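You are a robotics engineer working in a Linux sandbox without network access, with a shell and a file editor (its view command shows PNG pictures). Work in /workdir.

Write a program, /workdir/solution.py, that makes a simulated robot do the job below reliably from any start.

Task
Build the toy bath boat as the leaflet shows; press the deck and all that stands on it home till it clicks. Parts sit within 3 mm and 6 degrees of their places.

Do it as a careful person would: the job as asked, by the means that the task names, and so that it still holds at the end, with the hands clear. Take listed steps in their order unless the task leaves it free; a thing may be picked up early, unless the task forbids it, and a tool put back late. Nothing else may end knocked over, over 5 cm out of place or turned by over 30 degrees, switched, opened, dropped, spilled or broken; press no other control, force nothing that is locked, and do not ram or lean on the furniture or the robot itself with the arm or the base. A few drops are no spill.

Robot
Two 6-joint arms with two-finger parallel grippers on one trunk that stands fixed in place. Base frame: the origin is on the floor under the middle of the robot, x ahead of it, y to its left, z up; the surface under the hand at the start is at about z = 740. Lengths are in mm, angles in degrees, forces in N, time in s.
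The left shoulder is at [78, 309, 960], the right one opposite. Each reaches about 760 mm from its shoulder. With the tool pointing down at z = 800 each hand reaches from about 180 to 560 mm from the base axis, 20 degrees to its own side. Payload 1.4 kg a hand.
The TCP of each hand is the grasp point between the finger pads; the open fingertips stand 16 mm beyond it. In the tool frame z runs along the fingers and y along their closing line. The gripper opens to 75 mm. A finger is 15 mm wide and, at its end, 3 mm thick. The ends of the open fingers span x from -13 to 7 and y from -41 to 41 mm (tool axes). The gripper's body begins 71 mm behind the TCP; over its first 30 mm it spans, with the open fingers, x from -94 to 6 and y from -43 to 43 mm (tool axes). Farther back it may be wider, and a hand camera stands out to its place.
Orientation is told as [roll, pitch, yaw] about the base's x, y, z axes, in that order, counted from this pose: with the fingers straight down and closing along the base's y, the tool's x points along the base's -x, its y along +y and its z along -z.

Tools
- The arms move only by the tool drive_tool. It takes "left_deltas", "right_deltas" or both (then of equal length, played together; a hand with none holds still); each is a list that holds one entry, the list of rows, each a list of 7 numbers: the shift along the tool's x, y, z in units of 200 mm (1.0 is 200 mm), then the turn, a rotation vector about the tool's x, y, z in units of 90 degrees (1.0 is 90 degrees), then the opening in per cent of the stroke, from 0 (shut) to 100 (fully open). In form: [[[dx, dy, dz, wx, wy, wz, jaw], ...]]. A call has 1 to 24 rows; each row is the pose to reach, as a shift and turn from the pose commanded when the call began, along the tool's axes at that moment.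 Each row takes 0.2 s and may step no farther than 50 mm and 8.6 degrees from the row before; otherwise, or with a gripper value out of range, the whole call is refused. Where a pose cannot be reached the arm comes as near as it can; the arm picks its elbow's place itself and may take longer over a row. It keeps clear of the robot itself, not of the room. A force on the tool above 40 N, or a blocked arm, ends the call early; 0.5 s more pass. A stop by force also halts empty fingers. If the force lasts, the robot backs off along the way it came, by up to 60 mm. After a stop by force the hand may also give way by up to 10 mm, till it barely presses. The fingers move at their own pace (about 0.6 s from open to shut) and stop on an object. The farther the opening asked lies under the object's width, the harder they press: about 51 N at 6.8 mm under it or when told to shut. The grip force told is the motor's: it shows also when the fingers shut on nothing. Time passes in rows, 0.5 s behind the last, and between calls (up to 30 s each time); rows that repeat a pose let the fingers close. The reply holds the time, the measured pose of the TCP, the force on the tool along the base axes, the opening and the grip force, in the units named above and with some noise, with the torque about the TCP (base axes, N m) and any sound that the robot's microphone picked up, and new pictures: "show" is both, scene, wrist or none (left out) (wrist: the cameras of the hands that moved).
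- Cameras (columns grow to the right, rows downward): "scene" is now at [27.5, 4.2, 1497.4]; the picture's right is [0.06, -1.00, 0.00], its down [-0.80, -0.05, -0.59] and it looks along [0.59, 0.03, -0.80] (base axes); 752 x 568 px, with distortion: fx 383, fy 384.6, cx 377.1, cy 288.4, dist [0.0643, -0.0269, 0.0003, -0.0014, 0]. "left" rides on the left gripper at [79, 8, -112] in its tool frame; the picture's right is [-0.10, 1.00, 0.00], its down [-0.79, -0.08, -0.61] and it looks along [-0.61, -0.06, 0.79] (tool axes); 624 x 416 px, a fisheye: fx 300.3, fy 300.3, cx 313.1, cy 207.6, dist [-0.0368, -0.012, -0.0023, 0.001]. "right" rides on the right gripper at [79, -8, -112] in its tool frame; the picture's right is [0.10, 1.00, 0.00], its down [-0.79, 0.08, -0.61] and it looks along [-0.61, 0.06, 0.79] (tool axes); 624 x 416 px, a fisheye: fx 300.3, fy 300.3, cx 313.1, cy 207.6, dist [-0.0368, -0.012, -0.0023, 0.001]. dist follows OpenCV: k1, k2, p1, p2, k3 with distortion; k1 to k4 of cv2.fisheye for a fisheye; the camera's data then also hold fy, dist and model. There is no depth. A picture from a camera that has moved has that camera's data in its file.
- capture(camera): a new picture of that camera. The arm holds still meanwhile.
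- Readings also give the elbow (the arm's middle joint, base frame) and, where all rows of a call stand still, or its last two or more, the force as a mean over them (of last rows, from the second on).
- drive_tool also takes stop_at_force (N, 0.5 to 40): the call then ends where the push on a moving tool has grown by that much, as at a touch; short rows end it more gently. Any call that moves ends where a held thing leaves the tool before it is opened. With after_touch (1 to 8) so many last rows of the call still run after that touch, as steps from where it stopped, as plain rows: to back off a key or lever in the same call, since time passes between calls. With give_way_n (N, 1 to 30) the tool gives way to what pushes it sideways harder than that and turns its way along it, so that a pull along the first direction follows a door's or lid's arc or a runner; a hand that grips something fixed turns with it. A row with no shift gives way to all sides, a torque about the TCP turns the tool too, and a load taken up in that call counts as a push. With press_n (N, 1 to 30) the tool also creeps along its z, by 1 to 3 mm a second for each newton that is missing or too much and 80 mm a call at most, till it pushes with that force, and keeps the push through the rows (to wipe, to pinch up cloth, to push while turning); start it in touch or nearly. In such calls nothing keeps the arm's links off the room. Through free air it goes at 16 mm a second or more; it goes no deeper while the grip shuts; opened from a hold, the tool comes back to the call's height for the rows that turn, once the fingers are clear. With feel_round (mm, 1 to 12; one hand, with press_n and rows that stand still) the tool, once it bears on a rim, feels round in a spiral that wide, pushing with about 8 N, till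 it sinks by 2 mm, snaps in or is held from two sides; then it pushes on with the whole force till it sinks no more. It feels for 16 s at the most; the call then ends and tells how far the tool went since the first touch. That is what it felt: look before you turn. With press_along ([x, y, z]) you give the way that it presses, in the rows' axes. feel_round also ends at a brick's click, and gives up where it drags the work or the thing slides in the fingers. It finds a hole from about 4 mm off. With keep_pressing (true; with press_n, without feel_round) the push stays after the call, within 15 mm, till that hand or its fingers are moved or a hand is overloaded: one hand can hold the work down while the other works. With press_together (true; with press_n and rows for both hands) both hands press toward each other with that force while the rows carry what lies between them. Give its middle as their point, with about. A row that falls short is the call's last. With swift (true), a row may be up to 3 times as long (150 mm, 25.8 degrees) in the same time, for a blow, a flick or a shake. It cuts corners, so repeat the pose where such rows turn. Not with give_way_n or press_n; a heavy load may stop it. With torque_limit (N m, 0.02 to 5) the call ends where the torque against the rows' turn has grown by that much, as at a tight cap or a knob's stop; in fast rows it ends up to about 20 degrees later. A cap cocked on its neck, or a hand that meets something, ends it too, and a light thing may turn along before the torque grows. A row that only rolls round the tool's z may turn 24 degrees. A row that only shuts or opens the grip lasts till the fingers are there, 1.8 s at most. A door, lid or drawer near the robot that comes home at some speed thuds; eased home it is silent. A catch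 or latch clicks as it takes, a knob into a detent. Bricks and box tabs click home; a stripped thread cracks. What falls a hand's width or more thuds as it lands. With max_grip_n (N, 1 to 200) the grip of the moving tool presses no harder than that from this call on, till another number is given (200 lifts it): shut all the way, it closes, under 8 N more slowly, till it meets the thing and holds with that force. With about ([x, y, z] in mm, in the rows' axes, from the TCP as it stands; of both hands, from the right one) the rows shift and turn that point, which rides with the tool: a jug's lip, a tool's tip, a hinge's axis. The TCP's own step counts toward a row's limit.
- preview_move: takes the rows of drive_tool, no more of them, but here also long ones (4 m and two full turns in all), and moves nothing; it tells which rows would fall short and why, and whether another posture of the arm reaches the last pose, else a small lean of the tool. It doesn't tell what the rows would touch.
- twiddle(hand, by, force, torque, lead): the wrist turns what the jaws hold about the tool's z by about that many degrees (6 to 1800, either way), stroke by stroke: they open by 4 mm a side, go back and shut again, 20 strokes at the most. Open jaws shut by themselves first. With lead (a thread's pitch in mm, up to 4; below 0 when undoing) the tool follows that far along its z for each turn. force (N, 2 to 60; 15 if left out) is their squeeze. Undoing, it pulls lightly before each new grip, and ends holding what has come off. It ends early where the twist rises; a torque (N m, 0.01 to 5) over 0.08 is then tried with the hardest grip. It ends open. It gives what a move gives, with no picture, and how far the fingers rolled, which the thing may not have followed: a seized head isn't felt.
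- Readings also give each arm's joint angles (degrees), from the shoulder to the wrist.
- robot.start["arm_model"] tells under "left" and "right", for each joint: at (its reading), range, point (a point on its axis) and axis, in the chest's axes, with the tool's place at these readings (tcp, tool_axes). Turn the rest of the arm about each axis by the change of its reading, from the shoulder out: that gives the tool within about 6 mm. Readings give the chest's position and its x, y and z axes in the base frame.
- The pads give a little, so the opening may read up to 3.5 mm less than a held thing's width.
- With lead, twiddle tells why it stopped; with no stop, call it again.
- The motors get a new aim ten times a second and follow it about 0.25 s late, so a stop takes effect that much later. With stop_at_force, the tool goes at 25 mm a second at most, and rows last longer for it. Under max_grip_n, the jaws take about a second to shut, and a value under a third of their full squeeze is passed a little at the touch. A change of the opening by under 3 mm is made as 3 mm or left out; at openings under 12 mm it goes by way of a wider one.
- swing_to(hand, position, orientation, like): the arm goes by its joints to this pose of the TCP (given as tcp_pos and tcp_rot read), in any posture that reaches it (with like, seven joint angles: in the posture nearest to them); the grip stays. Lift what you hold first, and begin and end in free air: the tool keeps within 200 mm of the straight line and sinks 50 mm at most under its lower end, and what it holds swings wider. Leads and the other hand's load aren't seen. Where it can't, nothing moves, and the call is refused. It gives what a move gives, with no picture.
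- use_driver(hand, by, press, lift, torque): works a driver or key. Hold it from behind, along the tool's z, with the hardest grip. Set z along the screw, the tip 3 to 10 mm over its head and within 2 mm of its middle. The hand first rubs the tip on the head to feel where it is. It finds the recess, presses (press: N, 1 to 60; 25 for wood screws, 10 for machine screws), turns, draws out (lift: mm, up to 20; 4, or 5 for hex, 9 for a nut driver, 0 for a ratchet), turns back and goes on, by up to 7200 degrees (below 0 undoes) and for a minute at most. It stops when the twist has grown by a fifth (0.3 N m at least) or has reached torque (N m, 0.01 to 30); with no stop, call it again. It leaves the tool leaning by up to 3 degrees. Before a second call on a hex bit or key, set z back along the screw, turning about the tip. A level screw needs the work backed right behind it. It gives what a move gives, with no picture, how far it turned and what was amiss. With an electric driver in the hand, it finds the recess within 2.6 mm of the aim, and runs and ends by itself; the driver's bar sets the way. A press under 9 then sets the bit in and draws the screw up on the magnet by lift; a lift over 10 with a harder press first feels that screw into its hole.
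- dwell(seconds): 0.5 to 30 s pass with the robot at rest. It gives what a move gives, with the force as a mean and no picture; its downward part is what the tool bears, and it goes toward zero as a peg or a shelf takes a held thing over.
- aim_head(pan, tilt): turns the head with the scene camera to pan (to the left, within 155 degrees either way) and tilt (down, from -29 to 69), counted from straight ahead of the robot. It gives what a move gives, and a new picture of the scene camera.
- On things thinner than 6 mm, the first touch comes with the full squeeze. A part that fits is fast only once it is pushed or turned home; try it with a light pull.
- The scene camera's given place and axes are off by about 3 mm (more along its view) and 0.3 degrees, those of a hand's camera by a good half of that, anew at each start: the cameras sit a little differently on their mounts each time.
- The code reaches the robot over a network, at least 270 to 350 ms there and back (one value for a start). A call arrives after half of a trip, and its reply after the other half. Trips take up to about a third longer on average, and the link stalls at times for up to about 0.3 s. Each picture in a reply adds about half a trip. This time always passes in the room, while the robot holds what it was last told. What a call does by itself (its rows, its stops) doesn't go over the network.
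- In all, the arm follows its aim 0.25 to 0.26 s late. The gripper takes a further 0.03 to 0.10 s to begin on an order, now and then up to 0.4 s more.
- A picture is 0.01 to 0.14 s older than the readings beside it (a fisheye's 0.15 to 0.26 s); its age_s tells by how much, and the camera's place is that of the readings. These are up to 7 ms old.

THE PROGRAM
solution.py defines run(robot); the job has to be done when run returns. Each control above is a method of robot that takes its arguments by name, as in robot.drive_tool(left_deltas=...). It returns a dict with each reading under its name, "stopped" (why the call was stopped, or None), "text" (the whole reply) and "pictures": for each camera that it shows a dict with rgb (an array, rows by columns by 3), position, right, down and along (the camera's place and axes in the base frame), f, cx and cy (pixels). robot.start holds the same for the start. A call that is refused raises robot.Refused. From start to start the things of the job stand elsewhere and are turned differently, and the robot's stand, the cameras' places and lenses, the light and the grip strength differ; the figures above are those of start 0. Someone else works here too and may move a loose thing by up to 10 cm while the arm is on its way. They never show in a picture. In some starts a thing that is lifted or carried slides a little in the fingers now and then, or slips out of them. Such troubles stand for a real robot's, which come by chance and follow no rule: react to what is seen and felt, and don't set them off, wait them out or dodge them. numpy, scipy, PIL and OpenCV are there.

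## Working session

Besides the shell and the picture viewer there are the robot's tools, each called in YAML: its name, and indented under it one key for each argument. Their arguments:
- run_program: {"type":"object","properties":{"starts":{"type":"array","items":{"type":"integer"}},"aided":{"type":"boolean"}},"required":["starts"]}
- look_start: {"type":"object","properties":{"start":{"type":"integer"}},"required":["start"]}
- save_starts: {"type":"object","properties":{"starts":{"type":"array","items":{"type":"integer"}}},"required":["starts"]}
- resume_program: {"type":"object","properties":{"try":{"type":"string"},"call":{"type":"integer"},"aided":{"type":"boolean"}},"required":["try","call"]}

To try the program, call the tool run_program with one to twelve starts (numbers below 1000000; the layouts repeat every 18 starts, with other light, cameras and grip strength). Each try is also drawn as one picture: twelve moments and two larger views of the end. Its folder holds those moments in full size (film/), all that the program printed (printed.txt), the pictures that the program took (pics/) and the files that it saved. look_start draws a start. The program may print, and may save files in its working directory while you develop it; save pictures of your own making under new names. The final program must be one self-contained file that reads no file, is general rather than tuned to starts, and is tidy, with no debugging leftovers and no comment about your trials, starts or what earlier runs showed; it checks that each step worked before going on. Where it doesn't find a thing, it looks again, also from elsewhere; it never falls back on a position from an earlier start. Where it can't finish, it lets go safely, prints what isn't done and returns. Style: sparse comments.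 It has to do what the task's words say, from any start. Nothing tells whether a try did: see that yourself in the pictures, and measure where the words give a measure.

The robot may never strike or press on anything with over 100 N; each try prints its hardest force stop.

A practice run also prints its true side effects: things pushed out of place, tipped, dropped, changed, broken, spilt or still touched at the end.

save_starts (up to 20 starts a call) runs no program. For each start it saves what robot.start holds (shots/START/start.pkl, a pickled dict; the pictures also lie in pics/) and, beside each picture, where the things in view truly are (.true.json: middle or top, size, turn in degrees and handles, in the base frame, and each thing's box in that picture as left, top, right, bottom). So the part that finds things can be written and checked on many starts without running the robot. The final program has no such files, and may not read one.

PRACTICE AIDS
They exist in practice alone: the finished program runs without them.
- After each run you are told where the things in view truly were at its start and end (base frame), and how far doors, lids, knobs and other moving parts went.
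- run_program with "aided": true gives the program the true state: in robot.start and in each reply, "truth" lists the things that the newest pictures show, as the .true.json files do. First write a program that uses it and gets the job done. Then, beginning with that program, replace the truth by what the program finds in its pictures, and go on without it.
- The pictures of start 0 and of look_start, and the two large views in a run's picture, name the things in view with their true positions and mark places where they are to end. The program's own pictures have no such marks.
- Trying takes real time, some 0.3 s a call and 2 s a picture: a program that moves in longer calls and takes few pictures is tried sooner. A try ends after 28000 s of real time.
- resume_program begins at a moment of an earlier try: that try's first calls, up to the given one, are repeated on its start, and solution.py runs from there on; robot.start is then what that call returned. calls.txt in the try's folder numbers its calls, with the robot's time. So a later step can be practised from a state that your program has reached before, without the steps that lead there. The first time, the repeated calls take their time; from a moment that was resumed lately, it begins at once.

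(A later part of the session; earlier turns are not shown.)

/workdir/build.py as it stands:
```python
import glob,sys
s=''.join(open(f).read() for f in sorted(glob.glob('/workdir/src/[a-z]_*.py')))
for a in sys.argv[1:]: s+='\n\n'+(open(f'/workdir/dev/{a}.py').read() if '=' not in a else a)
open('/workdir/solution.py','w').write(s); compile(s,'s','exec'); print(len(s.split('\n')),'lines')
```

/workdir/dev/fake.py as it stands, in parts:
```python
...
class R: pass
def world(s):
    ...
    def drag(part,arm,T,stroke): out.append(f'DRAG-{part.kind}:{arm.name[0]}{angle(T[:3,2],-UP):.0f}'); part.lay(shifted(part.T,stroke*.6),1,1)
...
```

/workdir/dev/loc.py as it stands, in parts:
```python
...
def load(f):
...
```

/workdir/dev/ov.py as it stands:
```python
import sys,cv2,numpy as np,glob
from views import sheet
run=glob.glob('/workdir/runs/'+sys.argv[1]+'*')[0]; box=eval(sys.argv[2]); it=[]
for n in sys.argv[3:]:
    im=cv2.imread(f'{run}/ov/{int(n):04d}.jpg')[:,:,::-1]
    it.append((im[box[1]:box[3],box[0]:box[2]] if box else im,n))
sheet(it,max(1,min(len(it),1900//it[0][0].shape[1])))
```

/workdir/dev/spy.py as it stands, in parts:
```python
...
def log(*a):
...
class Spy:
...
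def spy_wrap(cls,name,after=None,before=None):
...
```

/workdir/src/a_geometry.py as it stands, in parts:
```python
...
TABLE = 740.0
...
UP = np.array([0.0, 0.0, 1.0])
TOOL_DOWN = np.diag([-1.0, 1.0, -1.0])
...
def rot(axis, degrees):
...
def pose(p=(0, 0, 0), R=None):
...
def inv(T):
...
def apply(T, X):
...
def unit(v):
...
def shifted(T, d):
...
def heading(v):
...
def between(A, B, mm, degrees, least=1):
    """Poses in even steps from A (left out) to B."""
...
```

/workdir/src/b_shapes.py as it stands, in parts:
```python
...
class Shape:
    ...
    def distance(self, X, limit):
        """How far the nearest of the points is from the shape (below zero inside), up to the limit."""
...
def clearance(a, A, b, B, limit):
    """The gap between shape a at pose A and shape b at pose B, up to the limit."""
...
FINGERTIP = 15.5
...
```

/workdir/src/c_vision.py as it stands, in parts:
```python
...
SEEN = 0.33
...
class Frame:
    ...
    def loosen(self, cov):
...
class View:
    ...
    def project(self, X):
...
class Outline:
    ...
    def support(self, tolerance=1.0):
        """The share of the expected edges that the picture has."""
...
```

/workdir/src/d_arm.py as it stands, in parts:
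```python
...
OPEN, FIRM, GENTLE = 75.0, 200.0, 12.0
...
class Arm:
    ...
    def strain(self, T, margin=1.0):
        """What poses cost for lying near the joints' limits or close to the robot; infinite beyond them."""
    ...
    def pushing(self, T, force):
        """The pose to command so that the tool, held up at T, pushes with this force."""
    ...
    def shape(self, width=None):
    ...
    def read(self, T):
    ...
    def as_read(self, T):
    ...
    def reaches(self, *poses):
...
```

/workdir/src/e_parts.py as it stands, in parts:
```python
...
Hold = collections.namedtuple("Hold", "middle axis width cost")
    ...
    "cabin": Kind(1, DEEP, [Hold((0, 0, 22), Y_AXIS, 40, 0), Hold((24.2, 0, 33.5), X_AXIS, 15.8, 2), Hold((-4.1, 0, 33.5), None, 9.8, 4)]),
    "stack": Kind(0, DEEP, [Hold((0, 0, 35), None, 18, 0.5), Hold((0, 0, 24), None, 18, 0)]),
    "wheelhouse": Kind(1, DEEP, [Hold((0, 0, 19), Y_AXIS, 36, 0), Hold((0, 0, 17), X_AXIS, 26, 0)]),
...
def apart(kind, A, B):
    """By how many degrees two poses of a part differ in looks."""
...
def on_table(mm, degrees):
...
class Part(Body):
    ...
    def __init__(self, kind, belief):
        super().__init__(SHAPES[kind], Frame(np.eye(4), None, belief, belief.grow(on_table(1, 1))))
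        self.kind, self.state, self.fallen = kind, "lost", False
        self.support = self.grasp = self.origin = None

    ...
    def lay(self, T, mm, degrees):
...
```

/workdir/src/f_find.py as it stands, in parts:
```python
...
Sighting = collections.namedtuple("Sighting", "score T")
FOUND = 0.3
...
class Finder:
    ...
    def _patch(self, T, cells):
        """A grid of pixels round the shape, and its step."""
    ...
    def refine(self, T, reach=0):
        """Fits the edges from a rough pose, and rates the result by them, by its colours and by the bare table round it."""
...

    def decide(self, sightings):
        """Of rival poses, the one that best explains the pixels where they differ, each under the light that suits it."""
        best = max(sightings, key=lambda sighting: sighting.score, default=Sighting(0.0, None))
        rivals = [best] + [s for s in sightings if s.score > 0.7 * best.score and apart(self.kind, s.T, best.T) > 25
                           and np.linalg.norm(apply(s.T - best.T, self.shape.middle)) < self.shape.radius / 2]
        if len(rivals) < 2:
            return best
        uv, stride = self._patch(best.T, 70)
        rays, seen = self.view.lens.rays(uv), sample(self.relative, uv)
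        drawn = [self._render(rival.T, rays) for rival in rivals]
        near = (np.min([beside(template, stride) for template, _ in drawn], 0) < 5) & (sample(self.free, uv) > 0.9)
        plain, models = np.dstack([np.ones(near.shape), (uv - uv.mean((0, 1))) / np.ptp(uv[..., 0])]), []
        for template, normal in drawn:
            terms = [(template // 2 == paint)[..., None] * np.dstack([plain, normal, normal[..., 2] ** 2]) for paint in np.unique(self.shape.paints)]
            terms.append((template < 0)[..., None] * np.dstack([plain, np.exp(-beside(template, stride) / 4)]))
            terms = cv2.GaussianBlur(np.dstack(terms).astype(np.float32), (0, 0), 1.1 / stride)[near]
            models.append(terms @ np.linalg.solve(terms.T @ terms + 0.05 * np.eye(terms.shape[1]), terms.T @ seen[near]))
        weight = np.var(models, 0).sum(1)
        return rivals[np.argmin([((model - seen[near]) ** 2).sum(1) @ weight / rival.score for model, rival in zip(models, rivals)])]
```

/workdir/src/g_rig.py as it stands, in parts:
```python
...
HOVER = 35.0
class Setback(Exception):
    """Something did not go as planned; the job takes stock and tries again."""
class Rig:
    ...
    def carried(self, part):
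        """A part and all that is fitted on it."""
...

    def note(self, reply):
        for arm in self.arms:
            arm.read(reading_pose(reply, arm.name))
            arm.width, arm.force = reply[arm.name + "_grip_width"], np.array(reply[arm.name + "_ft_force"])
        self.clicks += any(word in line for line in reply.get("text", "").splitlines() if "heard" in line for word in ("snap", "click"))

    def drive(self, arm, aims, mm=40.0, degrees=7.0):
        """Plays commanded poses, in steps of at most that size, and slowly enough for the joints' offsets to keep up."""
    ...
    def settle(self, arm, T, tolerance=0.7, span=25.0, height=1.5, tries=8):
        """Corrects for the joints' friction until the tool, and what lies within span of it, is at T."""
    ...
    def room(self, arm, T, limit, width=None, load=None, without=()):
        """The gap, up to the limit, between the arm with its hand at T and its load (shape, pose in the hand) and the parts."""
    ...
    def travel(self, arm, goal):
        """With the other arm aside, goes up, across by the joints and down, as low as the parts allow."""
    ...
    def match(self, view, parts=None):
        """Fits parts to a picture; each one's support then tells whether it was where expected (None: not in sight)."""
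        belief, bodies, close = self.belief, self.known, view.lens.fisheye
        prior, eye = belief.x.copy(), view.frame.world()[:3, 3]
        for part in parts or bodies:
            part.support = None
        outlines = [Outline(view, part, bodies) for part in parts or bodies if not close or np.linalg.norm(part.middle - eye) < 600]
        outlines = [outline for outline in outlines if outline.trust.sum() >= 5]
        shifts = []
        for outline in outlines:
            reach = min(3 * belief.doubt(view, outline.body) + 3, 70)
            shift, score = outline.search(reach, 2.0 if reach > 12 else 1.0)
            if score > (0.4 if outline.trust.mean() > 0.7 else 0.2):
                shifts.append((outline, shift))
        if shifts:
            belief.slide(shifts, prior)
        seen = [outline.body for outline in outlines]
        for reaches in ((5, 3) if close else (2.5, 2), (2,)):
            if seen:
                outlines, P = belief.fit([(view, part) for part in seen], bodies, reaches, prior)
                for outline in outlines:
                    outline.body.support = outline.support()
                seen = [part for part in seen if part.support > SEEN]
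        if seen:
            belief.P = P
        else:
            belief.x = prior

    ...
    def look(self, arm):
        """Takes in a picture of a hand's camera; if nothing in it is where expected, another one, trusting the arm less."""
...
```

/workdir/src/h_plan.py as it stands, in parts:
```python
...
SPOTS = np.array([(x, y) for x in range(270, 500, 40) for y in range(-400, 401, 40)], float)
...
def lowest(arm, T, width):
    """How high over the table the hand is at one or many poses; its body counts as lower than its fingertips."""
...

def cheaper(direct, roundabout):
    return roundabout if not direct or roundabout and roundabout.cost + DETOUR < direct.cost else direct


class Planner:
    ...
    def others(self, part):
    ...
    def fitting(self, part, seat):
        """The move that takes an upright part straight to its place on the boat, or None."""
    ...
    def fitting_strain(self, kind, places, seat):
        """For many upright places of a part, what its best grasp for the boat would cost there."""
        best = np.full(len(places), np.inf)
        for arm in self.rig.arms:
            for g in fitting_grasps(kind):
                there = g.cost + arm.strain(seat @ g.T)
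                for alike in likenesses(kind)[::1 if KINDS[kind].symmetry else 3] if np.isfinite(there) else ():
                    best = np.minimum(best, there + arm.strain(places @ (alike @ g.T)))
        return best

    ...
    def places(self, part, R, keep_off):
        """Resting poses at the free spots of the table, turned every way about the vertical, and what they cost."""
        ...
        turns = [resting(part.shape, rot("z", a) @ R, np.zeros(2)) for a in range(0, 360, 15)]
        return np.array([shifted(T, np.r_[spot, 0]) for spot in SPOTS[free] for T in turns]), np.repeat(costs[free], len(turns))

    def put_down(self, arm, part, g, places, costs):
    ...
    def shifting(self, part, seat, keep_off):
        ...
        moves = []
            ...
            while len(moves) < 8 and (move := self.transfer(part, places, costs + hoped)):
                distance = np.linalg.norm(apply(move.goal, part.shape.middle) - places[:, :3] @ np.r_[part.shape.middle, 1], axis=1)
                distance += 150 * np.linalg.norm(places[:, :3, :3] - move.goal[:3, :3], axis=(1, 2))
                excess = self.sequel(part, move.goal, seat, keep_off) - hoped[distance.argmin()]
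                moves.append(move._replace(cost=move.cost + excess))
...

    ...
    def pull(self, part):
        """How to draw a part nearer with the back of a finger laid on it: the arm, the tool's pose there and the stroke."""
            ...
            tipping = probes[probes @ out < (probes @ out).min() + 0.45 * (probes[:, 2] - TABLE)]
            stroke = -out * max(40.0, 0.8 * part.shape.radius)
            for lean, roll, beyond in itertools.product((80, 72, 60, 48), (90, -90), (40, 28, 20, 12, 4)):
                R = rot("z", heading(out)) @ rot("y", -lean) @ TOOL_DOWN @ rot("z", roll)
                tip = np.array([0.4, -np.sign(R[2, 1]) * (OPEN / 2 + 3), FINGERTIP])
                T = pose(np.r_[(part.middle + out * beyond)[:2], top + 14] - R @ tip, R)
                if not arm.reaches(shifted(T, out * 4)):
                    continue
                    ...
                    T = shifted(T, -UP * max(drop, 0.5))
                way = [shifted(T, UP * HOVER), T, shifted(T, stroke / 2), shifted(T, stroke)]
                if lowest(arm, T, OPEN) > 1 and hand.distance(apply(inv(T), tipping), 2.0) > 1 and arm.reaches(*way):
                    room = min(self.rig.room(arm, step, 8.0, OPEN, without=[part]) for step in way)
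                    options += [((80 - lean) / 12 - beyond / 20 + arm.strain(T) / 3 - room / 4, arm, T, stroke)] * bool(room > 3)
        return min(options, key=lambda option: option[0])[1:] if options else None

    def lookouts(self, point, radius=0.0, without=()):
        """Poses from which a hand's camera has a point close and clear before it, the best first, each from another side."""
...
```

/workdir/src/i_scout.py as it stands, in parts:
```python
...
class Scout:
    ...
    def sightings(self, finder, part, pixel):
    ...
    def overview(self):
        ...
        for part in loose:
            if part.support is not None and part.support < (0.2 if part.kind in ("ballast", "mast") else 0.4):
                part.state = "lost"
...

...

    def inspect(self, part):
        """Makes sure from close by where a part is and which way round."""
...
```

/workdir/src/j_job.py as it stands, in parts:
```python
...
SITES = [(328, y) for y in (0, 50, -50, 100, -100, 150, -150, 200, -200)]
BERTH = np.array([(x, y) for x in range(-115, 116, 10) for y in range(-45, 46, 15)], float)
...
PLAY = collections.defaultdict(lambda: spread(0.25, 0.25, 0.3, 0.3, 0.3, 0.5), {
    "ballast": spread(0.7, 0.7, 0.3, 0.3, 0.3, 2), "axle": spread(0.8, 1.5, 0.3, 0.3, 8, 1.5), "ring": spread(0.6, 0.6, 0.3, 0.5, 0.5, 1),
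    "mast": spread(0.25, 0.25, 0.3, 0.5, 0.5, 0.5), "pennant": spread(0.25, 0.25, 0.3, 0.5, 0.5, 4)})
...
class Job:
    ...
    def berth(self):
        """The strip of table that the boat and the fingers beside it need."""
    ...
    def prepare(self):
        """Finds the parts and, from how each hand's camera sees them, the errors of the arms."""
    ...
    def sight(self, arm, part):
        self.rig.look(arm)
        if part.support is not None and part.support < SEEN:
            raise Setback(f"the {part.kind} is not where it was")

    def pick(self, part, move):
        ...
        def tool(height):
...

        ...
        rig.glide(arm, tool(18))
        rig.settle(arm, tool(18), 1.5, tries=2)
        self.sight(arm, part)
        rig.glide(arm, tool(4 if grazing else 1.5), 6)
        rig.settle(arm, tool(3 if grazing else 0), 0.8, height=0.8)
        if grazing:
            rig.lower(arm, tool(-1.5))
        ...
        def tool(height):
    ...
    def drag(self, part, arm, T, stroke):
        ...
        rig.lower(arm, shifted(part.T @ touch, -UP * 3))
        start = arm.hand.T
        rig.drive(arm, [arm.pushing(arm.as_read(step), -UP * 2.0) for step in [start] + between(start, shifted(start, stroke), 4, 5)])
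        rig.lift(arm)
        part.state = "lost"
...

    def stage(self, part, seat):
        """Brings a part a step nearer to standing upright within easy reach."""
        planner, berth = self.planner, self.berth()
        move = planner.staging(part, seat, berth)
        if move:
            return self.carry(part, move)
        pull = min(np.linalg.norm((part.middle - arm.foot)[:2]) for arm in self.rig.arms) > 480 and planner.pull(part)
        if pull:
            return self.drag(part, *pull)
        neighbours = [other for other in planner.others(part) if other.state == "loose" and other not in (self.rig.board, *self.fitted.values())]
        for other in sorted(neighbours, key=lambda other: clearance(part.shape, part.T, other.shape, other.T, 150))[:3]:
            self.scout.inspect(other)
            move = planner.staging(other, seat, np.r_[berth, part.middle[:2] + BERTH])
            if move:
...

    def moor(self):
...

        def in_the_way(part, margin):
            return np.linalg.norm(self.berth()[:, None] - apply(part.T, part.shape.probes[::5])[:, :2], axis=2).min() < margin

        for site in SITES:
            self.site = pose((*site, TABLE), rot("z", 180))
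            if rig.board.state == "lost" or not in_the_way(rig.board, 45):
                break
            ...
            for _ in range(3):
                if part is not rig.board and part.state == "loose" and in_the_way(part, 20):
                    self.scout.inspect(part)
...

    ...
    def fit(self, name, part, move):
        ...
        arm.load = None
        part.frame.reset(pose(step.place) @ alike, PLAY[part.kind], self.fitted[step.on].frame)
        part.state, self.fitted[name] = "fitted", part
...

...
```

```bash
cd /workdir && cat > dev/ed.py <<'E'
def sub(f,a,b):
    import glob
    f=glob.glob(f'/workdir/src/{f}_*.py')[0] if len(f)==1 else f
    s=open(f).read(); assert s.count(a)==1,(f,a,s.count(a)); open(f,'w').write(s.replace(a,b))
def cut(f,a,b,new):
    import glob
    f=glob.glob(f'/workdir/src/{f}_*.py')[0] if len(f)==1 else f
    s=open(f).read(); assert s.count(a)==1,(f,a,s.count(a)); i=s.index(a); j=s.index(b,i+1) if b else len(s); open(f,'w').write(s[:i]+new+s[j:])
E
cd dev && python - <<'E'
from ed import *
# whole-boat support
sub('e','''        self.kind, self.state, self.fallen = kind, "lost", False
''','''        self.kind, self.state, self.fallen, self.edges, self.tried = kind, "lost", False, 0.0, []
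''')
sub('g','''                    outline.body.support = outline.support()
''','''                    outline.body.support, outline.body.edges = outline.support(), outline.trust.sum()
''')
sub('g','''    def note(self, reply):''','''    def belied(self, part, least=SEEN):
        """Whether the last picture should have shown a part, with what is fitted on it, and did not."""
        return sum((other.support - least) * other.edges for other in self.carried(part) if other.support is not None) < 0

    def note(self, reply):''')
sub('i','''            if part.support is not None and part.support < (0.2 if part.kind in ("ballast", "mast") else 0.4):''','''            if rig.belied(part, 0.2 if part.kind in ("ballast", "mast") else 0.4):''')
sub('j','''        self.rig.look(arm)
        if part.support is not None and part.support < SEEN:
            raise Setback(f"the {part.kind} is not where it was")
''','''        view = self.rig.look(arm)
        if self.rig.belied(part):
            raise Setback(f"the {part.kind} is not where it was")
        return view
''')
sub('j','pose(step.place) @ alike, PLAY','pose(step.place), PLAY')
# incumbent
cut('f','    def decide(self','        uv, stride = self._patch(best.T, 70)','''    def decide(self, sightings, expected=None):
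        """The best of rival poses; one that is turned as expected gives way only to a clearly better one."""
        best = max(sightings, key=lambda sighting: sighting.score, default=Sighting(0.0, None))
        rivals = [best] + [s for s in sightings if s.score > 0.7 * best.score and apart(self.kind, s.T, best.T) > 25
                           and np.linalg.norm(apply(s.T - best.T, self.shape.middle)) < self.shape.radius / 2]
        if len(rivals) < 2:
            return best
        favour = [0.7 if expected is not None and apart(self.kind, rival.T, expected) < 25 else 1.0 for rival in rivals]
        return rivals[np.argmin(self.misfits(rivals) * favour)]

    def misfits(self, rivals):
        """How badly each pose explains the pixels where the poses differ, under the light that suits it best."""
''')
sub('f','self._patch(best.T, 70)','self._patch(rivals[0].T, 70)')
sub('f','''        weight = np.var(models, 0).sum(1)
        return rivals[np.argmin([((model - seen[near]) ** 2).sum(1) @ weight / rival.score for model, rival in zip(models, rivals)])]
''','''        weight = np.var(models, 0).sum(1)
        return np.array([((model - seen[near]) ** 2).sum(1) @ weight / rival.score for model, rival in zip(models, rivals)])
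''')
cut('i','    def inspect(self, part):',None,'''    def review(self, view, part):
        """Finds a part afresh in a close picture, near where it is thought to be."""
        before, middle = part.T, part.middle
        part.state = "lost"
        finder = self.finder(view, part)
        part.state = "loose"
        guesses = [before, pose(middle, rot("z", 180)) @ pose(-middle) @ before]
        return finder.decide([finder.refine(guess, 10) for guess in guesses] + self.sightings(finder, part, view.project(middle)), before)

    def inspect(self, part):
        """Makes sure from close by where a part is and which way round."""
        rig = self.rig
        for arm, T in itertools.islice(self.planner.lookouts(part.middle, part.shape.radius, rig.carried(part) + [rig.board]), 2):
            arm.jaw = OPEN
            rig.travel(arm, T)
            part.state = "lost"
            view = rig.look(arm)
            score, seen = self.review(view, part)
            if score > FOUND:
                if apart(part.kind, seen, part.T) < 4 and np.linalg.norm(apply(seen, part.shape.middle) - part.middle) < 6:
                    part.frame.loosen(on_table(1.5, 2))
                else:
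                    part.lay(seen, 8, 6)
                return rig.match(view, [part])
        self.mirages.append((part.kind, part.T[:3, 3]))
        part.state = "lost"
        raise Setback(f"the {part.kind} is not where it seemed")

    def check_window(self, view, part):
        """A standing wheelhouse shows which way it faces only to a hand that is about to take it by its sides."""
        score, seen = self.review(view, part)
        if score > FOUND and apart(part.kind, seen, part.T) > 90:
            part.lay(seen, 3, 3)
            raise Setback(f"the {part.kind} faces the other way")
''')
sub('j','''        rig.settle(arm, tool(18), 1.5, tries=2)
        self.sight(arm, part)
''','''        rig.settle(arm, tool(18), 1.5, tries=2)
        view = self.sight(arm, part)
        if part.kind == "wheelhouse" and part.upright:
            self.scout.check_window(view, part)
''')
# staging
sub('h','there + arm.strain(places @ (alike @ g.T)))','there + arm.strain(places @ (alike @ g.T), 12))')
sub('h','''        return np.array([shifted(T, np.r_[spot, 0]) for spot in SPOTS[free] for T in turns]), np.repeat(costs[free], len(turns))
''','''        places = np.array([shifted(T, np.r_[spot, 0]) for spot in SPOTS[free] for T in turns])
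        tried = sum(unlikeness(part, places, T) < 70 for T in part.tried)
        return places, np.repeat(costs[free], len(turns)) + 3.0 * tried
''')
sub('h','''def cheaper(direct''','''def unlikeness(part, places, T):
    """How far many poses of a part are from one, a turn by 15 degrees counting as 55 mm."""
    return np.linalg.norm((places - T)[:, :3] @ np.r_[part.shape.middle, 1], axis=1) + 150 * np.linalg.norm((places - T)[:, :3, :3], axis=(1, 2))


def cheaper(direct''')
cut('h','                distance = np.linalg.norm(apply(move.goal','                excess =','                distance = unlikeness(part, places, move.goal)\n')
sub('j','''        planner, berth = self.planner, self.berth()
''','''        planner, berth = self.planner, self.berth()
        part.tried.append(part.T)
''')
cut('j','        neighbours = [other','            self.scout.inspect(other)','''        gaps = {other: clearance(part.shape, part.T, other.shape, other.T, 100) for other in planner.others(part)
                if other.state == "loose" and other not in (self.rig.board, *self.fitted.values())}
        for other in sorted((other for other in gaps if gaps[other] < 100), key=gaps.get)[:3]:
''')
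# drag
cut('h','            stroke = -out * max(40.0','                R = rot(','''            for lean, roll, beyond in itertools.product((72, 66, 58, 48), (90, -90), (40, 28, 20, 15, 11, 7)):
                stroke = -out * min(2.0 * beyond + 4, max(40.0, 0.8 * part.shape.radius))
''')
sub('h','if not arm.reaches(shifted(T, out * 4)):','if not arm.reaches(shifted(T, out * 2)):')
sub('h','way = [shifted(T, UP * HOVER), T,','way = [shifted(T, UP * 20), T,')
sub('h','((80 - lean) / 12 - beyond / 20 + arm.strain(T) / 3 - room / 4,','(lean / 24 - min(beyond, 16) / 5 - beyond / 40 + arm.strain(T) / 3 - room / 4,')
sub('j','''        start = arm.hand.T
        rig.drive(arm, [arm.pushing(arm.as_read(step), -UP * 2.0) for step in [start] + between(start, shifted(start, stroke), 4, 5)])
''','''        start, lead = arm.hand.T, np.r_[0, 0, arm.aim[2, 3] - arm.reading[2, 3] - 3]
        rig.drive(arm, [shifted(arm.as_read(step), lead) for step in [start] + between(start, shifted(start, stroke), 3, 5)])
''')
sub('e','''Hold((0, 0, 24), None, 18, 0)]),''','''Hold((0, 0, 24), None, 18, 0), Hold((0, 0, 6), None, 18, 1.5)]),''')
E
cat >> spy.py <<'E'
spy_wrap(Finder,'misfits',lambda f,r,rivals:f.view.lens.fisheye and log('  rivals',f.kind,[f'{s.score:.2f}/{m/r.min():.2f}/{apart(f.kind,s.T,rivals[0].T):.0f}' for s,m in zip(rivals,r)]))
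def spy_frames(rig): return [rig.head,rig.head.parent]+[f for a in rig.arms for f in (a.hand,a.mount)]+[p.frame for p in rig.parts]
def spy_save(job,name):
    rig=job.rig; F=spy_frames(rig); os.makedirs('state',exist_ok=True); log('STEP',name,'call',rig.robot.n,'t',rig.robot.t)
    d=dict(x=rig.belief.x,P=rig.belief.P,frames=[(f.base,f.gain,F.index(f.parent) if f.parent else None) for f in F],site=job.site,
      parts=[(p.state,p.fallen,p.origin) for p in rig.parts],fitted={k:rig.parts.index(p) for k,p in job.fitted.items()},
      arms=[{k:getattr(a,k) for k in ('q','reading','aim','width','force','jaw','squeeze','parked','adrift')} for a in rig.arms],name=name)
    pickle.dump(d,open(f'state/{rig.robot.n}.pkl','wb'))
def spy_load(job,f):
    d=pickle.load(open(f,'rb')); rig=job.rig; F=spy_frames(rig); rig.belief.x,rig.belief.P,job.site=d['x'],d['P'],d['site']
    for fr,(b,g,p) in zip(F,d['frames']): fr.base,fr.gain,fr.parent=b,g,None if p is None else F[p]
    for p,s in zip(rig.parts,d['parts']): p.state,p.fallen,p.origin=s
    job.fitted={k:rig.parts[i] for k,i in d['fitted'].items()}
    for a,s in zip(rig.arms,d['arms']): a.__dict__.update(s)
    return d['name']
spy_wrap(Job,'add',None,spy_save)
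E
cat > exp6.py <<'E'
def run(robot):
    job=Job(Spy(robot)); job.prepare(); rig=job.rig
    job.site=pose((328,0,TABLE),rot('z',180))
    part=max((p for p in rig.known if p.kind!='board'),key=lambda p:min(np.linalg.norm((p.middle-a.foot)[:2]) for a in rig.arms))
    for k in range(7):
        job.scout.inspect(part)
        if part.upright and job.planner.fitting(part,job.site@pose((0,0,60))): break
        job.stage(part,job.site@pose((0,0,60)))
E
cd .. && python build.py spy && cd dev && timeout 500 python fake.py 3 15 10; cd ..; python build.py spy exp6
```

```text
2076 lines
3 [] cabi:r0>0(0.8) hull:l0>0(0.0) ball:l25>25(1.2) +l +l +l +l +l ring:l50>50p2(4.1) +l +l +r stac:r8>0(4.0) stac:r30>60(3.1) +r DRAG-stack:l72 DRAG-stack:l66 stac:l54>56p5h2(20.5) stac:r50>40(4.2) +l whee:l55>35p2(3.5) +l roof:l35>35p2(2.4) +l +r mast:r40>40(1.9) +r penn:r53>33p5(11.0) +r 49s
15 [] stac:l30>60(3.9) beac:l5>5(1.0) hull:l5>5(0.0) ball:l50>50(3.7) +l axle:l45>45(3.9) +l deck:r50>50p2(5.9) +l +l +l +l +l +r +r stac:r23>15p4(9.4) stac:r45>45(2.6) +r DRAG-wheelhouse:r66 whee:r50>50(6.4) whee:l55>35p2(2.4) +l SETBACK(roof there is no way to take the roof) 9s
10 [] deck:l40>40(3.0) hull:r5>5(0.1) +l axle:l30>30(2.4) +l +l +l boll:l30>30(1.2) +l +l +l cabi:r10>10(1.2) +r stac:r9>5(3.9) stac:r45>45(2.8) +r stac:r45>45(3.3) +r whee:r55>35p2(2.7) +r +r +r +r penn:r19>19p2(12.7) penn:r53>33p5(10.9) +r 35s
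2086 lines
```

```bash
cd /workdir && python build.py spy && cd dev && python - <<'E'
from fake import *
print=solution._print
job=world(15); rig=job.rig; part=max((p for p in rig.known if p.kind=='roof'),key=lambda p:p.middle[0]); arm=rig.arms[1]
print(arm.reaches, job.planner.pull(part))
probes=apply(part.T, part.shape.probes); top=probes[:,2].max()
out, hand = unit((part.middle - arm.foot) * [1, 1, 0]), arm.shape(OPEN)
tipping = probes[probes @ out < (probes @ out).min() + 0.45 * (probes[:, 2] - TABLE)]
for lean, roll, beyond in itertools.product((72, 66, 58), (90, -90), (28, 20, 15, 11, 7)):
    R = rot("z", heading(out)) @ rot("y", -lean) @ TOOL_DOWN @ rot("z", roll)
    tip = np.array([0.4, -np.sign(R[2, 1]) * (OPEN / 2 + 3), FINGERTIP])
    T = pose(np.r_[(part.middle + out * beyond)[:2], top + 14] - R @ tip, R)
    if not arm.reaches(shifted(T, out * 2)): continue
    while (drop := clearance(hand, T, part.shape, part.T, 8.0)) > 0.3 and lowest(arm, T, OPEN) > 0: T = shifted(T, -UP * max(drop, 0.5))
    way=[shifted(T, UP * 20), T, shifted(T, -out*20), shifted(T, -out*40)]
    print(lean,roll,beyond,lowest(arm,T,OPEN),hand.distance(apply(inv(T), tipping), 2.0),arm.reaches(*way),[round(rig.room(arm, step, 8.0, OPEN, without=[part]),1) for step in way])
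for p in rig.known: print(p.kind,p.middle)
E
```

```text
2076 lines
<bound method Arm.reaches of <solution.Arm object at 0x7f877b59d810>> None
72 90 20 11.439565696343948 2.0 True [np.float64(6.4), np.float64(-4.6), np.float64(-3.5), np.float64(-2.0)]
72 90 15 12.444375413492025 2.0 True [np.float64(7.4), np.float64(-3.7), np.float64(-2.7), np.float64(-1.5)]
72 90 11 12.977880687196716 2.0 True [np.float64(7.5), np.float64(-3.1), np.float64(-2.0), np.float64(-1.3)]
72 90 7 13.511385960901407 2.0 True [np.float64(5.2), np.float64(-3.4), np.float64(-1.4), np.float64(-1.7)]
72 -90 20 11.45698103484358 2.0 True [np.float64(6.4), np.float64(-5.8), np.float64(-4.4), np.float64(-2.9)]
72 -90 15 12.421455467217584 2.0 True [np.float64(7.4), np.float64(-4.5), np.float64(-4.0), np.float64(-2.5)]
72 -90 11 12.954960740922274 2.0 True [np.float64(6.4), np.float64(-4.0), np.float64(-2.7), np.float64(-2.2)]
72 -90 7 13.488466014626852 2.0 True [np.float64(4.3), np.float64(-4.7), np.float64(-2.3), np.float64(-2.9)]
66 90 15 15.706890423248979 2.0 True [8.0, np.float64(4.6), np.float64(4.6), np.float64(-1.5)]
66 90 11 16.90864545423574 2.0 True [8.0, np.float64(5.8), np.float64(2.8), np.float64(-1.8)]
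66 90 7 17.846994796752256 2.0 True [8.0, np.float64(6.7), np.float64(1.4), np.float64(-1.9)]
66 -90 15 15.706890423248979 2.0 True [8.0, np.float64(4.6), np.float64(3.7), np.float64(-2.6)]
66 -90 11 16.90864545423574 2.0 True [8.0, np.float64(5.8), np.float64(2.0), np.float64(-3.0)]
66 -90 7 17.824074850477814 2.0 True [8.0, np.float64(6.7), np.float64(0.3), np.float64(-2.7)]
hull [469. 124. 760.]
ballast [716. 209. 749.]
axle [680.  477.  765.2]
deck [612.   17.  756.8]
bollard [547. 368. 748.]
bollard [542. 287. 748.]
ring [571.  238.  744.5]
ring [284.  322.  744.5]
cabin [ 526. -333.  758.]
stack [ 671. -256.  749.]
stack [347.  31. 749.]
wheelhouse [697. -19. 753.]
roof [ 767.  -115.   749.5]
beacon [404.  -25.  748.9]
mast [ 593. -160.  795.]
pennant [ 332.  -236.   743.8]
board [ 590.9 -200.4  750. ]
```

```bash
cd /workdir/dev && python - <<'E'
from ed import *
cut('h','            for lean, roll, beyond in itertools','                tip = np.array','''            for lean, roll, swing, beyond in itertools.product((72, 66, 58, 48), (90, -90), (0, 12, -12), (40, 28, 20, 15, 11, 7)):
                R = rot("z", heading(out) + swing) @ rot("y", -lean) @ TOOL_DOWN @ rot("z", roll)
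''')
cut('h','                way = [shifted(T, UP * 20)','        return min(options, key=lambda option: option[0])[1:]','''                if lowest(arm, T, OPEN) < 1 or hand.distance(apply(inv(T), tipping), 2.0) < 1:
                    continue
                # The stroke ends before a part that rolls gets to the fingertip.
                way = [shifted(T, UP * 20)] + [shifted(T, -out * mm) for mm in range(0, min(2 * beyond + 5, max(41, int(part.shape.radius))), 9)]
                way = list(itertools.takewhile(lambda step: arm.reaches(step) and self.rig.room(arm, step, 4.0, OPEN, without=[part]) > 3, way))
                if len(way) > 3:
                    cost = lean / 24 + abs(swing) / 20 - min(beyond, 16) / 5 - len(way) / 4 + arm.strain(T) / 3
                    options.append((cost, arm, T, (way[-1] - T)[:3, 3]))
''')
cut('j','        pull = min(np.linalg','            self.scout.inspect(other)','''        inward = min(((arm.foot - part.middle)[:2] for arm in self.rig.arms), key=np.linalg.norm)
        pull = np.linalg.norm(inward) > 480 and planner.pull(part)
        if pull:
            return self.drag(part, *pull)
        lane = part.middle[:2] + np.linspace((0, 0), unit(inward) * max(0, np.linalg.norm(inward) - 480), 20)
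        gaps = {other: distance_from(lane, other) - part.shape.radius for other in planner.others(part)
                if other.state == "loose" and other not in (self.rig.board, *self.fitted.values())}
        for other in sorted((other for other in gaps if gaps[other] < 100), key=gaps.get)[:3]:
''')
sub('j','np.r_[berth, part.middle[:2] + BERTH]','np.r_[berth, part.middle[:2] + BERTH, lane]')
cut('j','\n        def in_the_way(part, margin):','        for site in SITES','')
sub('j','not in_the_way(rig.board, 45)','distance_from(self.berth(), rig.board) > 45')
sub('j','in_the_way(part, 20)','distance_from(self.berth(), part) < 20')
sub('h','''def unlikeness(''','''def distance_from(spots, part):
    """How near a part comes to any of these spots on the table."""
    return np.linalg.norm(spots[:, None] - apply(part.T, part.shape.probes[::5])[:, :2], axis=2).min()


def unlikeness(''')
E
cd .. && python build.py spy && cd dev && timeout 500 python fake.py 15 3; cd ..; python build.py spy exp6
```

```text
2082 lines
15 [] stac:l30>60(3.9) beac:l5>5(1.0) hull:l5>5(0.0) ball:l50>50(3.7) +l axle:l45>45(3.9) +l deck:r50>50p2(5.9) +l +l +l +l +l +r +r stac:r23>15p4(9.4) stac:r45>45(2.6) +r DRAG-wheelhouse:r58 whee:r50>50(6.6) whee:l55>35p2(2.4) +l DRAG-roof:r66 DRAG-roof:r72 roof:r55>55p2h2(8.5) +r +l mast:r30>30(1.2) +r penn:r6>6(11.3) penn:r53>33p5(10.8) +r 21s
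3 [] cabi:r0>0(0.8) hull:l0>0(0.0) ball:l25>25(1.2) +l +l +l +l +l ring:l50>50p2(4.1) +l +l +r stac:r8>0(4.0) stac:r30>60(3.1) +r DRAG-stack:l72 DRAG-stack:l66 DRAG-stack:l58 stac:l54>56p5(17.8) stac:r50>40(4.2) +l whee:l55>35p2(3.5) +l roof:l35>35p2(2.4) +l +r mast:r40>40(1.9) +r penn:r53>33p5(11.0) +r 55s
2092 lines
```

run_program:
  starts: [3,15,21]
  aided: true

```text
start 3: the program ran to its end; ended at 370 s after 159 calls; force stops 0; side effects: none; picture: runs/017_start3/film.png
truly, at the start (base frame, mm): red boat hull middle [353.0, 207.0, 760.0], turned -160.0 degrees; steel ballast block middle [507.0, 556.0, 749.0], turned 69.0 degrees; green paddle axle middle [508.0, 414.0, 765.0], turned -129.0 degrees; orange life ring middle [680.0, 62.0, 744.0], turned 81.0 degrees; orange life ring middle [425.0, 493.0, 744.0], turned 93.0 degrees; beige boat deck middle [515.0, 73.0, 757.0], turned -96.0 degrees; black bollard middle [566.0, 228.0, 748.0], turned 45.0 degrees; black bollard middle [439.0, 308.0, 748.0], turned 149.0 degrees; white cabin middle [405.0, -8.0, 758.0], turned -80.0 degrees; blue wheelhouse middle [503.0, -111.0, 753.0], turned 85.0 degrees; red roof middle [624.0, 195.0, 749.0], turned 91.0 degrees; green beacon middle [581.0, -264.0, 749.0], turned -166.0 degrees; white mast middle [608.0, -76.0, 795.0], turned -81.0 degrees; blue pennant middle [470.0, -245.0, 744.0], turned -74.0 degrees; yellow smokestack middle [758.0, 71.0, 749.0], turned 42.0 degrees; yellow smokestack middle [425.0, -124.0, 749.0], turned 16.0 degrees
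truly, at the end (base frame, mm): red boat hull middle [353.0, 207.0, 760.0], turned -160.0 degrees; steel ballast block middle [507.0, 556.0, 749.0], turned 69.0 degrees; green paddle axle middle [508.0, 414.0, 765.0], turned -129.0 degrees; orange life ring middle [680.0, 62.0, 744.0], turned 81.0 degrees; orange life ring middle [425.0, 493.0, 744.0], turned 93.0 degrees; beige boat deck middle [515.0, 73.0, 757.0], turned -96.0 degrees; black bollard middle [566.0, 228.0, 748.0], turned 45.0 degrees; black bollard middle [439.0, 308.0, 748.0], turned 149.0 degrees; white cabin middle [405.0, -8.0, 758.0], turned -80.0 degrees; blue wheelhouse middle [503.0, -111.0, 753.0], turned 85.0 degrees; red roof middle [624.0, 195.0, 749.0], turned 91.0 degrees; green beacon middle [581.0, -264.0, 749.0], turned -166.0 degrees; white mast middle [608.0, -76.0, 795.0], turned -81.0 degrees; blue pennant middle [470.0, -245.0, 744.0], turned -74.0 degrees; yellow smokestack middle [354.0, -239.0, 760.0], turned -153.0 degrees; yellow smokestack middle [425.0, -124.0, 749.0], turned 16.0 degrees

start 15: the program crashed; ended at 198 s after 90 calls; force stops 0; side effects: none; picture: runs/017_start15/film.png
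truly, at the start (base frame, mm): red boat hull middle [469.0, 124.0, 760.0], turned 93.0 degrees; steel ballast block middle [716.0, 209.0, 749.0], turned 105.0 degrees; green paddle axle middle [680.0, 477.0, 765.0], turned 81.0 degrees; orange life ring middle [571.0, 238.0, 744.0], turned 25.0 degrees; orange life ring middle [284.0, 322.0, 744.0], turned -19.0 degrees; beige boat deck middle [612.0, 17.0, 757.0], turned 98.0 degrees; black bollard middle [547.0, 368.0, 748.0], turned 135.0 degrees; black bollard middle [542.0, 287.0, 748.0], turned -159.0 degrees; white cabin middle [526.0, -333.0, 758.0], turned -129.0 degrees; blue wheelhouse middle [697.0, -19.0, 753.0], turned 40.0 degrees; red roof middle [767.0, -115.0, 749.0], turned 68.0 degrees; green beacon middle [404.0, -25.0, 749.0], turned 35.0 degrees; white mast middle [593.0, -160.0, 795.0], turned -93.0 degrees; blue pennant middle [332.0, -236.0, 744.0], turned -65.0 degrees; yellow smokestack middle [671.0, -256.0, 749.0], turned -78.0 degrees; yellow smokestack middle [347.0, 31.0, 749.0], turned -167.0 degrees
truly, at the end (base frame, mm): red boat hull middle [469.0, 124.0, 760.0], turned 93.0 degrees; steel ballast block middle [716.0, 209.0, 749.0], turned 105.0 degrees; green paddle axle middle [680.0, 477.0, 765.0], turned 81.0 degrees; orange life ring middle [571.0, 238.0, 744.0], turned 25.0 degrees; orange life ring middle [284.0, 322.0, 744.0], turned -19.0 degrees; beige boat deck middle [315.0, 165.0, 757.0], turned 134.0 degrees; black bollard middle [547.0, 368.0, 748.0], turned 135.0 degrees; black bollard middle [542.0, 287.0, 748.0], turned -159.0 degrees; white cabin middle [526.0, -333.0, 758.0], turned -129.0 degrees; blue wheelhouse middle [697.0, -19.0, 753.0], turned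 40.0 degrees; red roof middle [767.0, -115.0, 749.0], turned 68.0 degrees; green beacon middle [404.0, -25.0, 749.0], turned 35.0 degrees; white mast middle [349.0, -396.0, 785.0], turned -47.0 degrees; blue pennant middle [332.0, -236.0, 744.0], turned -65.0 degrees; yellow smokestack middle [671.0, -256.0, 749.0], turned -78.0 degrees; yellow smokestack middle [347.0, 31.0, 749.0], turned -167.0 degrees
Traceback (most recent call last):
  File "solution.py", line 2091, in run
    job.stage(part,job.site@pose((0,0,60)))
    ~~~~~~~~~^^^^^^^^^^^^^^^^^^^^^^^^^^^^^^
  File "solution.py", line 1850, in stage
    return self.carry(other, move)
           ~~~~~~~~~~^^^^^^^^^^^^^
  File "solution.py", line 1813, in carry
    self.pick(part, move)
    ~~~~~~~~~^^^^^^^^^^^^
  File "solution.py", line 2021, in g
    r=f(self,*a,**k)
  File "solution.py", line 1774, in pick
    view = self.sight(arm, part)
  File "solution.py", line 1757, in sight
    raise Setback(f"the {part.kind} is not where it was")
<run_path>.Setback: the stack is not where it was

start 21: the program ran to its end; ended at 316 s after 137 calls; force stops 0; side effects: none; picture: runs/017_start21/film.png
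truly, at the start (base frame, mm): red boat hull middle [353.0, 207.0, 760.0], turned -160.0 degrees; steel ballast block middle [507.0, 556.0, 749.0], turned 69.0 degrees; green paddle axle middle [508.0, 414.0, 765.0], turned -129.0 degrees; orange life ring middle [680.0, 62.0, 744.0], turned 81.0 degrees; orange life ring middle [425.0, 493.0, 744.0], turned 93.0 degrees; beige boat deck middle [515.0, 73.0, 757.0], turned -96.0 degrees; black bollard middle [566.0, 228.0, 748.0], turned 45.0 degrees; black bollard middle [439.0, 308.0, 748.0], turned 149.0 degrees; white cabin middle [405.0, -8.0, 758.0], turned -80.0 degrees; blue wheelhouse middle [503.0, -111.0, 753.0], turned 85.0 degrees; red roof middle [624.0, 195.0, 749.0], turned 91.0 degrees; green beacon middle [581.0, -264.0, 749.0], turned -166.0 degrees; white mast middle [608.0, -76.0, 795.0], turned -81.0 degrees; blue pennant middle [470.0, -245.0, 744.0], turned -74.0 degrees; yellow smokestack middle [758.0, 71.0, 749.0], turned 42.0 degrees; yellow smokestack middle [425.0, -124.0, 749.0], turned 16.0 degrees
truly, at the end (base frame, mm): red boat hull middle [353.0, 207.0, 760.0], turned -160.0 degrees; steel ballast block middle [507.0, 556.0, 749.0], turned 69.0 degrees; green paddle axle middle [508.0, 414.0, 765.0], turned -129.0 degrees; orange life ring middle [680.0, 62.0, 744.0], turned 81.0 degrees; orange life ring middle [425.0, 493.0, 744.0], turned 93.0 degrees; beige boat deck middle [515.0, 73.0, 757.0], turned -96.0 degrees; black bollard middle [566.0, 228.0, 748.0], turned 45.0 degrees; black bollard middle [439.0, 308.0, 748.0], turned 149.0 degrees; white cabin middle [405.0, -8.0, 758.0], turned -80.0 degrees; blue wheelhouse middle [503.0, -111.0, 753.0], turned 85.0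 degrees; red roof middle [624.0, 195.0, 749.0], turned 91.0 degrees; green beacon middle [581.0, -264.0, 749.0], turned -166.0 degrees; white mast middle [608.0, -76.0, 795.0], turned -81.0 degrees; blue pennant middle [470.0, -245.0, 744.0], turned -74.0 degrees; yellow smokestack middle [300.0, -199.0, 760.0], turned 70.0 degrees; yellow smokestack middle [425.0, -124.0, 749.0], turned 16.0 degrees
```

```bash
cd /workdir && for s in 3 15 21; do echo == $s; grep -vE "^  look|settle|^  found [0-9] |INSPECT" runs/017_start$s/log.txt | cut -c1-215; done
```

```text
== 3
  found 16 stack [762.   70.9 748.9] up [ 1.   0.1 -0. ] support 0.83  true-est [-4.   0.1  0.1] tilt 90 yaw 42.0/131
DRAG stack call 16 left at[762.   70.9 748.9] tool[770.4  68.2 800.3] z-axis[ 0.8 -0.5 -0.3] q[ 19.  86.  42. -20.  80. -93.] stroke[-17.1   5.6   0. ]
  lower 28 left 4.4 F[ 3.8 -0.8 -1. ] lead[ -3.   -0.3 -10.6] 
  found 33 stack [758.   74.7 748.9] up [ 1.   0.1 -0. ] support 0.74  true-est [-6.  -1.7  0.1] tilt 90 yaw 132.0/132
  found 35 stack [755.4  73.5 748.9] up [ 1.   0.1 -0. ] support 0.82  true-est [-3.4 -0.5  0.1] tilt 90 yaw 132.0/131
DRAG stack call 35 left at[755.4  73.5 748.9] tool[767.5  69.1 799.5] z-axis[ 0.9 -0.3 -0.3] q[ 22.  88.  38. -18.  94. -89.] stroke[-25.7   8.4   0. ]
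  lower 47 left 5.8 F[ 8.3 -3.9 -3.1] lead[ -2.7   1.6 -12. ] 
  found 52 stack [745.1  78.9 748.9] up [ 1.   0.1 -0. ] support 0.73  true-est [-5.1 -1.9  0.1] tilt 90 yaw 134.0/132
  found 54 stack [743.1  77.8 748.9] up [ 1.   0.1 -0. ] support 0.82  true-est [-3.1 -0.8  0.1] tilt 90 yaw 134.0/132
DRAG stack call 54 left at[743.1  77.8 748.9] tool[759.8  71.9 798.8] z-axis[ 0.9 -0.3 -0.3] q[ 22.  85.  45. -22.  94. -89.] stroke[-34.2  11.1   0. ]
  lower 66 left 4.6 F[ 1.7 -0.3  0.4] lead[ -3.5   0.3 -12.6] 
  found 71 stack [734.5  89.4 748.9] up [ 1.   0.1 -0. ] support 0.7  true-est [-8.5 -5.4  0.1] tilt 90 yaw -43.0/136
  found 73 stack [728.6  84.1 748.9] up [ 1.   0.1 -0. ] support 0.75  true-est [-2.6 -0.1  0.1] tilt 90 yaw -43.0/135
DRAG stack call 73 left at[728.6  84.1 748.9] tool[749.7  76.9 797.2] z-axis[ 0.9 -0.3 -0.4] q[ 22.  80.  49. -16.  94. -88.] stroke[-34.3  11.1   0. ]
  lower 84 left 3.7 F[-4.3  1.8  1.9] lead[-2.8 -0.7 -9.3] 
  found 89 stack [715.3  96.1 748.9] up [ 1.   0.1 -0. ] support 0.71  true-est [-7.3 -4.1  0.1] tilt 90 yaw -39.0/141
  found 91 stack [711.6  92.  748.9] up [ 1.   0.1 -0. ] support 0.7  true-est [-3.6 -0.   0.1] tilt 90 yaw -39.0/139
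PICK stack call 91 t=246.9 left at[711.6  92.  748.9] z-axis[ 0.7  0.2 -0.7] q[ 23.  78.  39.  22. 119.  72.] hold(0, 0, 6) pad(4.9, 0.0, 14.0) open 24.0 -> [ 335.9 -225.9  748.9] up[ 1.   0.1 -0. ] q[56. 59. 81. -7
  lower 107 left 3.3 F[ 3.8 -1.8  1.3] lead[ -4.   -0.6 -11.3] 
  width 17.3
  lower 124 left 1.7 F[-0.3  0.7  3.6] lead[ -3.1   6.6 -14. ] 
  found 131 stack [ 349.7 -243.6  748.9] up [ 1.   0.1 -0. ] support 0.97  true-est [0.3 2.6 0.1] tilt 90 yaw -134.0/46
PICK stack call 131 t=324.6 right at[ 349.7 -243.6  748.9] z-axis[-0.4  0.3 -0.9] q[-6. 54. 91. 59. 72. 34.] hold(0, 0, 35) pad(0.4, 0.0, 10.5) open 30.0 -> [ 350. -240.  740.] up[0. 0. 1.] q[ 38.  27. 136.  17. 150
  width 16.8
  lower 154 left 0.9 F[-1.4  0.1  9.9] lead[ -3.7   2.3 -10.6] 
  found 159 stack [ 352.5 -240.4  760. ] up [-0. -0.  1.] support 0.76  true-est [1.5 1.4 0. ] tilt 0 yaw -153.0/119
== 15
  found 15 roof [ 771.3 -114.6  749.5] up [-0.  0.  1.] support 0.99  true-est [-4.3 -0.4 -0.5] tilt 0 yaw 68.0/69
  found 17 mast [ 594.5 -162.2  794.9] up [-0.  0.  1.] support 0.87  true-est [-1.5  2.2  0.1] tilt 0 yaw -93.0/88
PICK mast call 17 t=53.4 right at[ 594.5 -162.2  794.9] z-axis[ 0.5  0.1 -0.9] q[15. 53. 71. 26. 91.  1.] hold(0, 0, 46) pad(0.0, 0.0, 5.5) open 21.4 -> [ 350. -400.  740.] up[0. 0. 1.] q[-28.  22. 126.  31.  60. -8
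  width 8.0
  lower 41 left 0.9 F[-3.3  0.9  9.4] lead[ -0.5   1.7 -10.5] 
  found 47 roof [ 772.4 -114.9  749.5] up [-0.  0.  1.] support 1.0  true-est [-5.4 -0.1 -0.5] tilt 0 yaw 68.0/69
  found 49 deck [613.   17.4 756.9] up [ 0. -0.  1.] support 0.95  true-est [-1.  -0.4  0.1] tilt 0 yaw 98.0/99
PICK deck call 49 t=112.4 right at[613.   17.4 756.9] z-axis[ 0.7  0.1 -0.7] q[ 32.  66.  60.  11. 106.  16.] hold(-17.1, 0, 18.4) pad(3.2, 0.0, 12.0) open 75.0 -> [310.4 159.6 740. ] up[0. 0. 1.] q[ 63.  44. 106. -
  width 64.7
  lower 74 left 1.6 F[0.4 1.1 2.4] lead[-2.4 -5.8 -9.9] 
  found 80 roof [ 772.6 -115.4  749.5] up [-0.  0.  1.] support 0.98  true-est [-5.6  0.4 -0.5] tilt 0 yaw 68.0/69
  rivals wheelhouse ['0.84/1.00/0', '0.77/2.47/180', '0.77/2.32/180', '0.60/3.22/180']
  found 82 wheelhouse [702.  -16.6 753.1] up [1. 0. 0.] support 0.85  true-est [-5.  -2.4 -0.1] tilt 90 yaw 40.0/146
  found 84 stack [ 673.9 -259.   748.9] up [ 1.   0.1 -0. ] support 0.91  true-est [-2.9  3.   0.1] tilt 90 yaw -78.0/14
PICK stack call 84 t=174.0 right at[ 673.9 -259.   748.9] z-axis[ 0.4 -0.3 -0.8] q[  5.  69.  51.  35. 111.  82.] hold(0, 0, 24) pad(4.9, 0.0, 14.0) open 24.0 -> [ 430.  -180.   748.9] up[ 1.   0.1 -0. ] q[ 14.  59.
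== 21
  found 17 stack [769.2  74.9 748.9] up [ 1.   0.1 -0. ] support 0.88  true-est [-11.2  -3.9   0.1] tilt 90 yaw 42.0/131
DRAG stack call 17 left at[769.2  74.9 748.9] tool[781.4  71.1 799.8] z-axis[ 0.8 -0.5 -0.3] q[ 19.  91.  32. -14.  80. -93.] stroke[-25.7   8.2   0. ]
  lower 32 left 4.1 F[ 7.5 -1.9 -0.8] lead[ -4.8   0.4 -16.7] 
  found 37 stack [762.9  81.3 748.9] up [ 1.   0.1 -0. ] support 0.77  true-est [-12.9  -5.3   0.1] tilt 90 yaw 132.0/130
  found 39 stack [760.3  80.2 748.9] up [ 1.   0.1 -0. ] support 0.84  true-est [-10.3  -4.2   0.1] tilt 90 yaw 132.0/131
DRAG stack call 39 left at[760.3  80.2 748.9] tool[777.1  74.5 798.9] z-axis[ 0.9 -0.3 -0.3] q[ 22.  93.  28. -13.  94. -89.] stroke[-34.3  10.8   0. ]
  lower 49 left 4.1 F[ 5.5 -1.7 -1.1] lead[-2.5  1.5 -9.3] 
  found 54 stack [746.9  92.3 748.9] up [1.  0.1 0. ] support 0.77  true-est [-14.9  -8.3   0.1] tilt 90 yaw 135.0/135
  found 56 stack [740.   88.4 748.9] up [ 1.   0.1 -0. ] support 0.69  true-est [-8.  -4.4  0.1] tilt 90 yaw 135.0/132
DRAG stack call 56 left at[740.   88.4 748.9] tool[761.1  81.4 797.4] z-axis[ 0.9 -0.3 -0.4] q[ 22.  84.  42. -11.  94. -88.] stroke[-34.4  10.7   0. ]
  lower 69 left 3.9 F[10.2 -4.2 -3.2] lead[ -3.3   1.3 -13. ] 
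  found 74 stack [732.7 100.  748.9] up [ 1.   0.1 -0. ] support 0.74  true-est [-14.7  -9.    0.1] tilt 90 yaw -40.0/140
  found 76 stack [726.3  94.9 748.9] up [ 1.   0.1 -0. ] support 0.66  true-est [-8.3 -3.9  0.1] tilt 90 yaw -40.0/138
PICK stack call 76 t=203.4 left at[726.3  94.9 748.9] z-axis[ 0.7  0.3 -0.6] q[ 23.  85.  28.  24. 124.  70.] hold(0, 0, 6) pad(4.9, 0.0, 14.0) open 24.0 -> [ 310.  -180.   748.9] up[ 1.   0.1 -0. ] q[ 50.  64.  68.
  lower 88 left -0.4 F[ 0.9 -0.8  0.1] lead[-3.2 -0.3 -7.4] 
  width 17.1
  lower 102 left 2.8 F[-1.4  2.   2.8] lead[-3.7  1.1 -9.3] 
  found 107 stack [ 307.2 -203.1  748.9] up [1.  0.1 0. ] support 0.9  true-est [-9.2  0.1  0.1] tilt 90 yaw -179.0/1
PICK stack call 107 t=256.4 right at[ 307.2 -203.1  748.9] z-axis[-0.   0.7 -0.7] q[ -3.  25. 139.  20.  45. -96.] hold(0, 0, 35) pad(0.4, 0.0, 10.5) open 30.0 -> [ 310. -200.  740.] up[0. 0. 1.] q[ -8.  45. 115.  4
  width 16.3
  lower 132 left 1.0 F[-0.8 -0.3  5.5] lead[  1.   -2.8 -10.3] 
  found 137 stack [ 308.8 -197.7  760. ] up [0. 0. 1.] support 0.76  true-est [-8.8 -1.3  0. ] tilt 0 yaw 70.0/-76
```

```bash
cd /workdir && tail -n 6 runs/017_start15/log.txt | cut -c1-300; cd dev; python ov.py 017_start15 200,100,1100,832 $(tail -n 4 ../runs/017_start15/log.txt | grep look | awk '{print $2}' | tail -n 2)
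```

```text
  look 84 hand ball=0.5 
  found 84 stack [ 673.9 -259.   748.9] up [ 1.   0.1 -0. ] support 0.91  true-est [-2.9  3.   0.1] tilt 90 yaw -78.0/14
PICK stack call 84 t=174.0 right at[ 673.9 -259.   748.9] z-axis[ 0.4 -0.3 -0.8] q[  5.  69.  51.  35. 111.  82.] hold(0, 0, 24) pad(4.9, 0.0, 14.0) open 24.0 -> [ 430.  -180.   748.9] up[ 1.   0.1 -0. ] q[ 14.  59.  70.  67.  60. -75.]
  look 87 hand  
  settle 89 miss 1.0
  look 90 hand stac=0.1 
```

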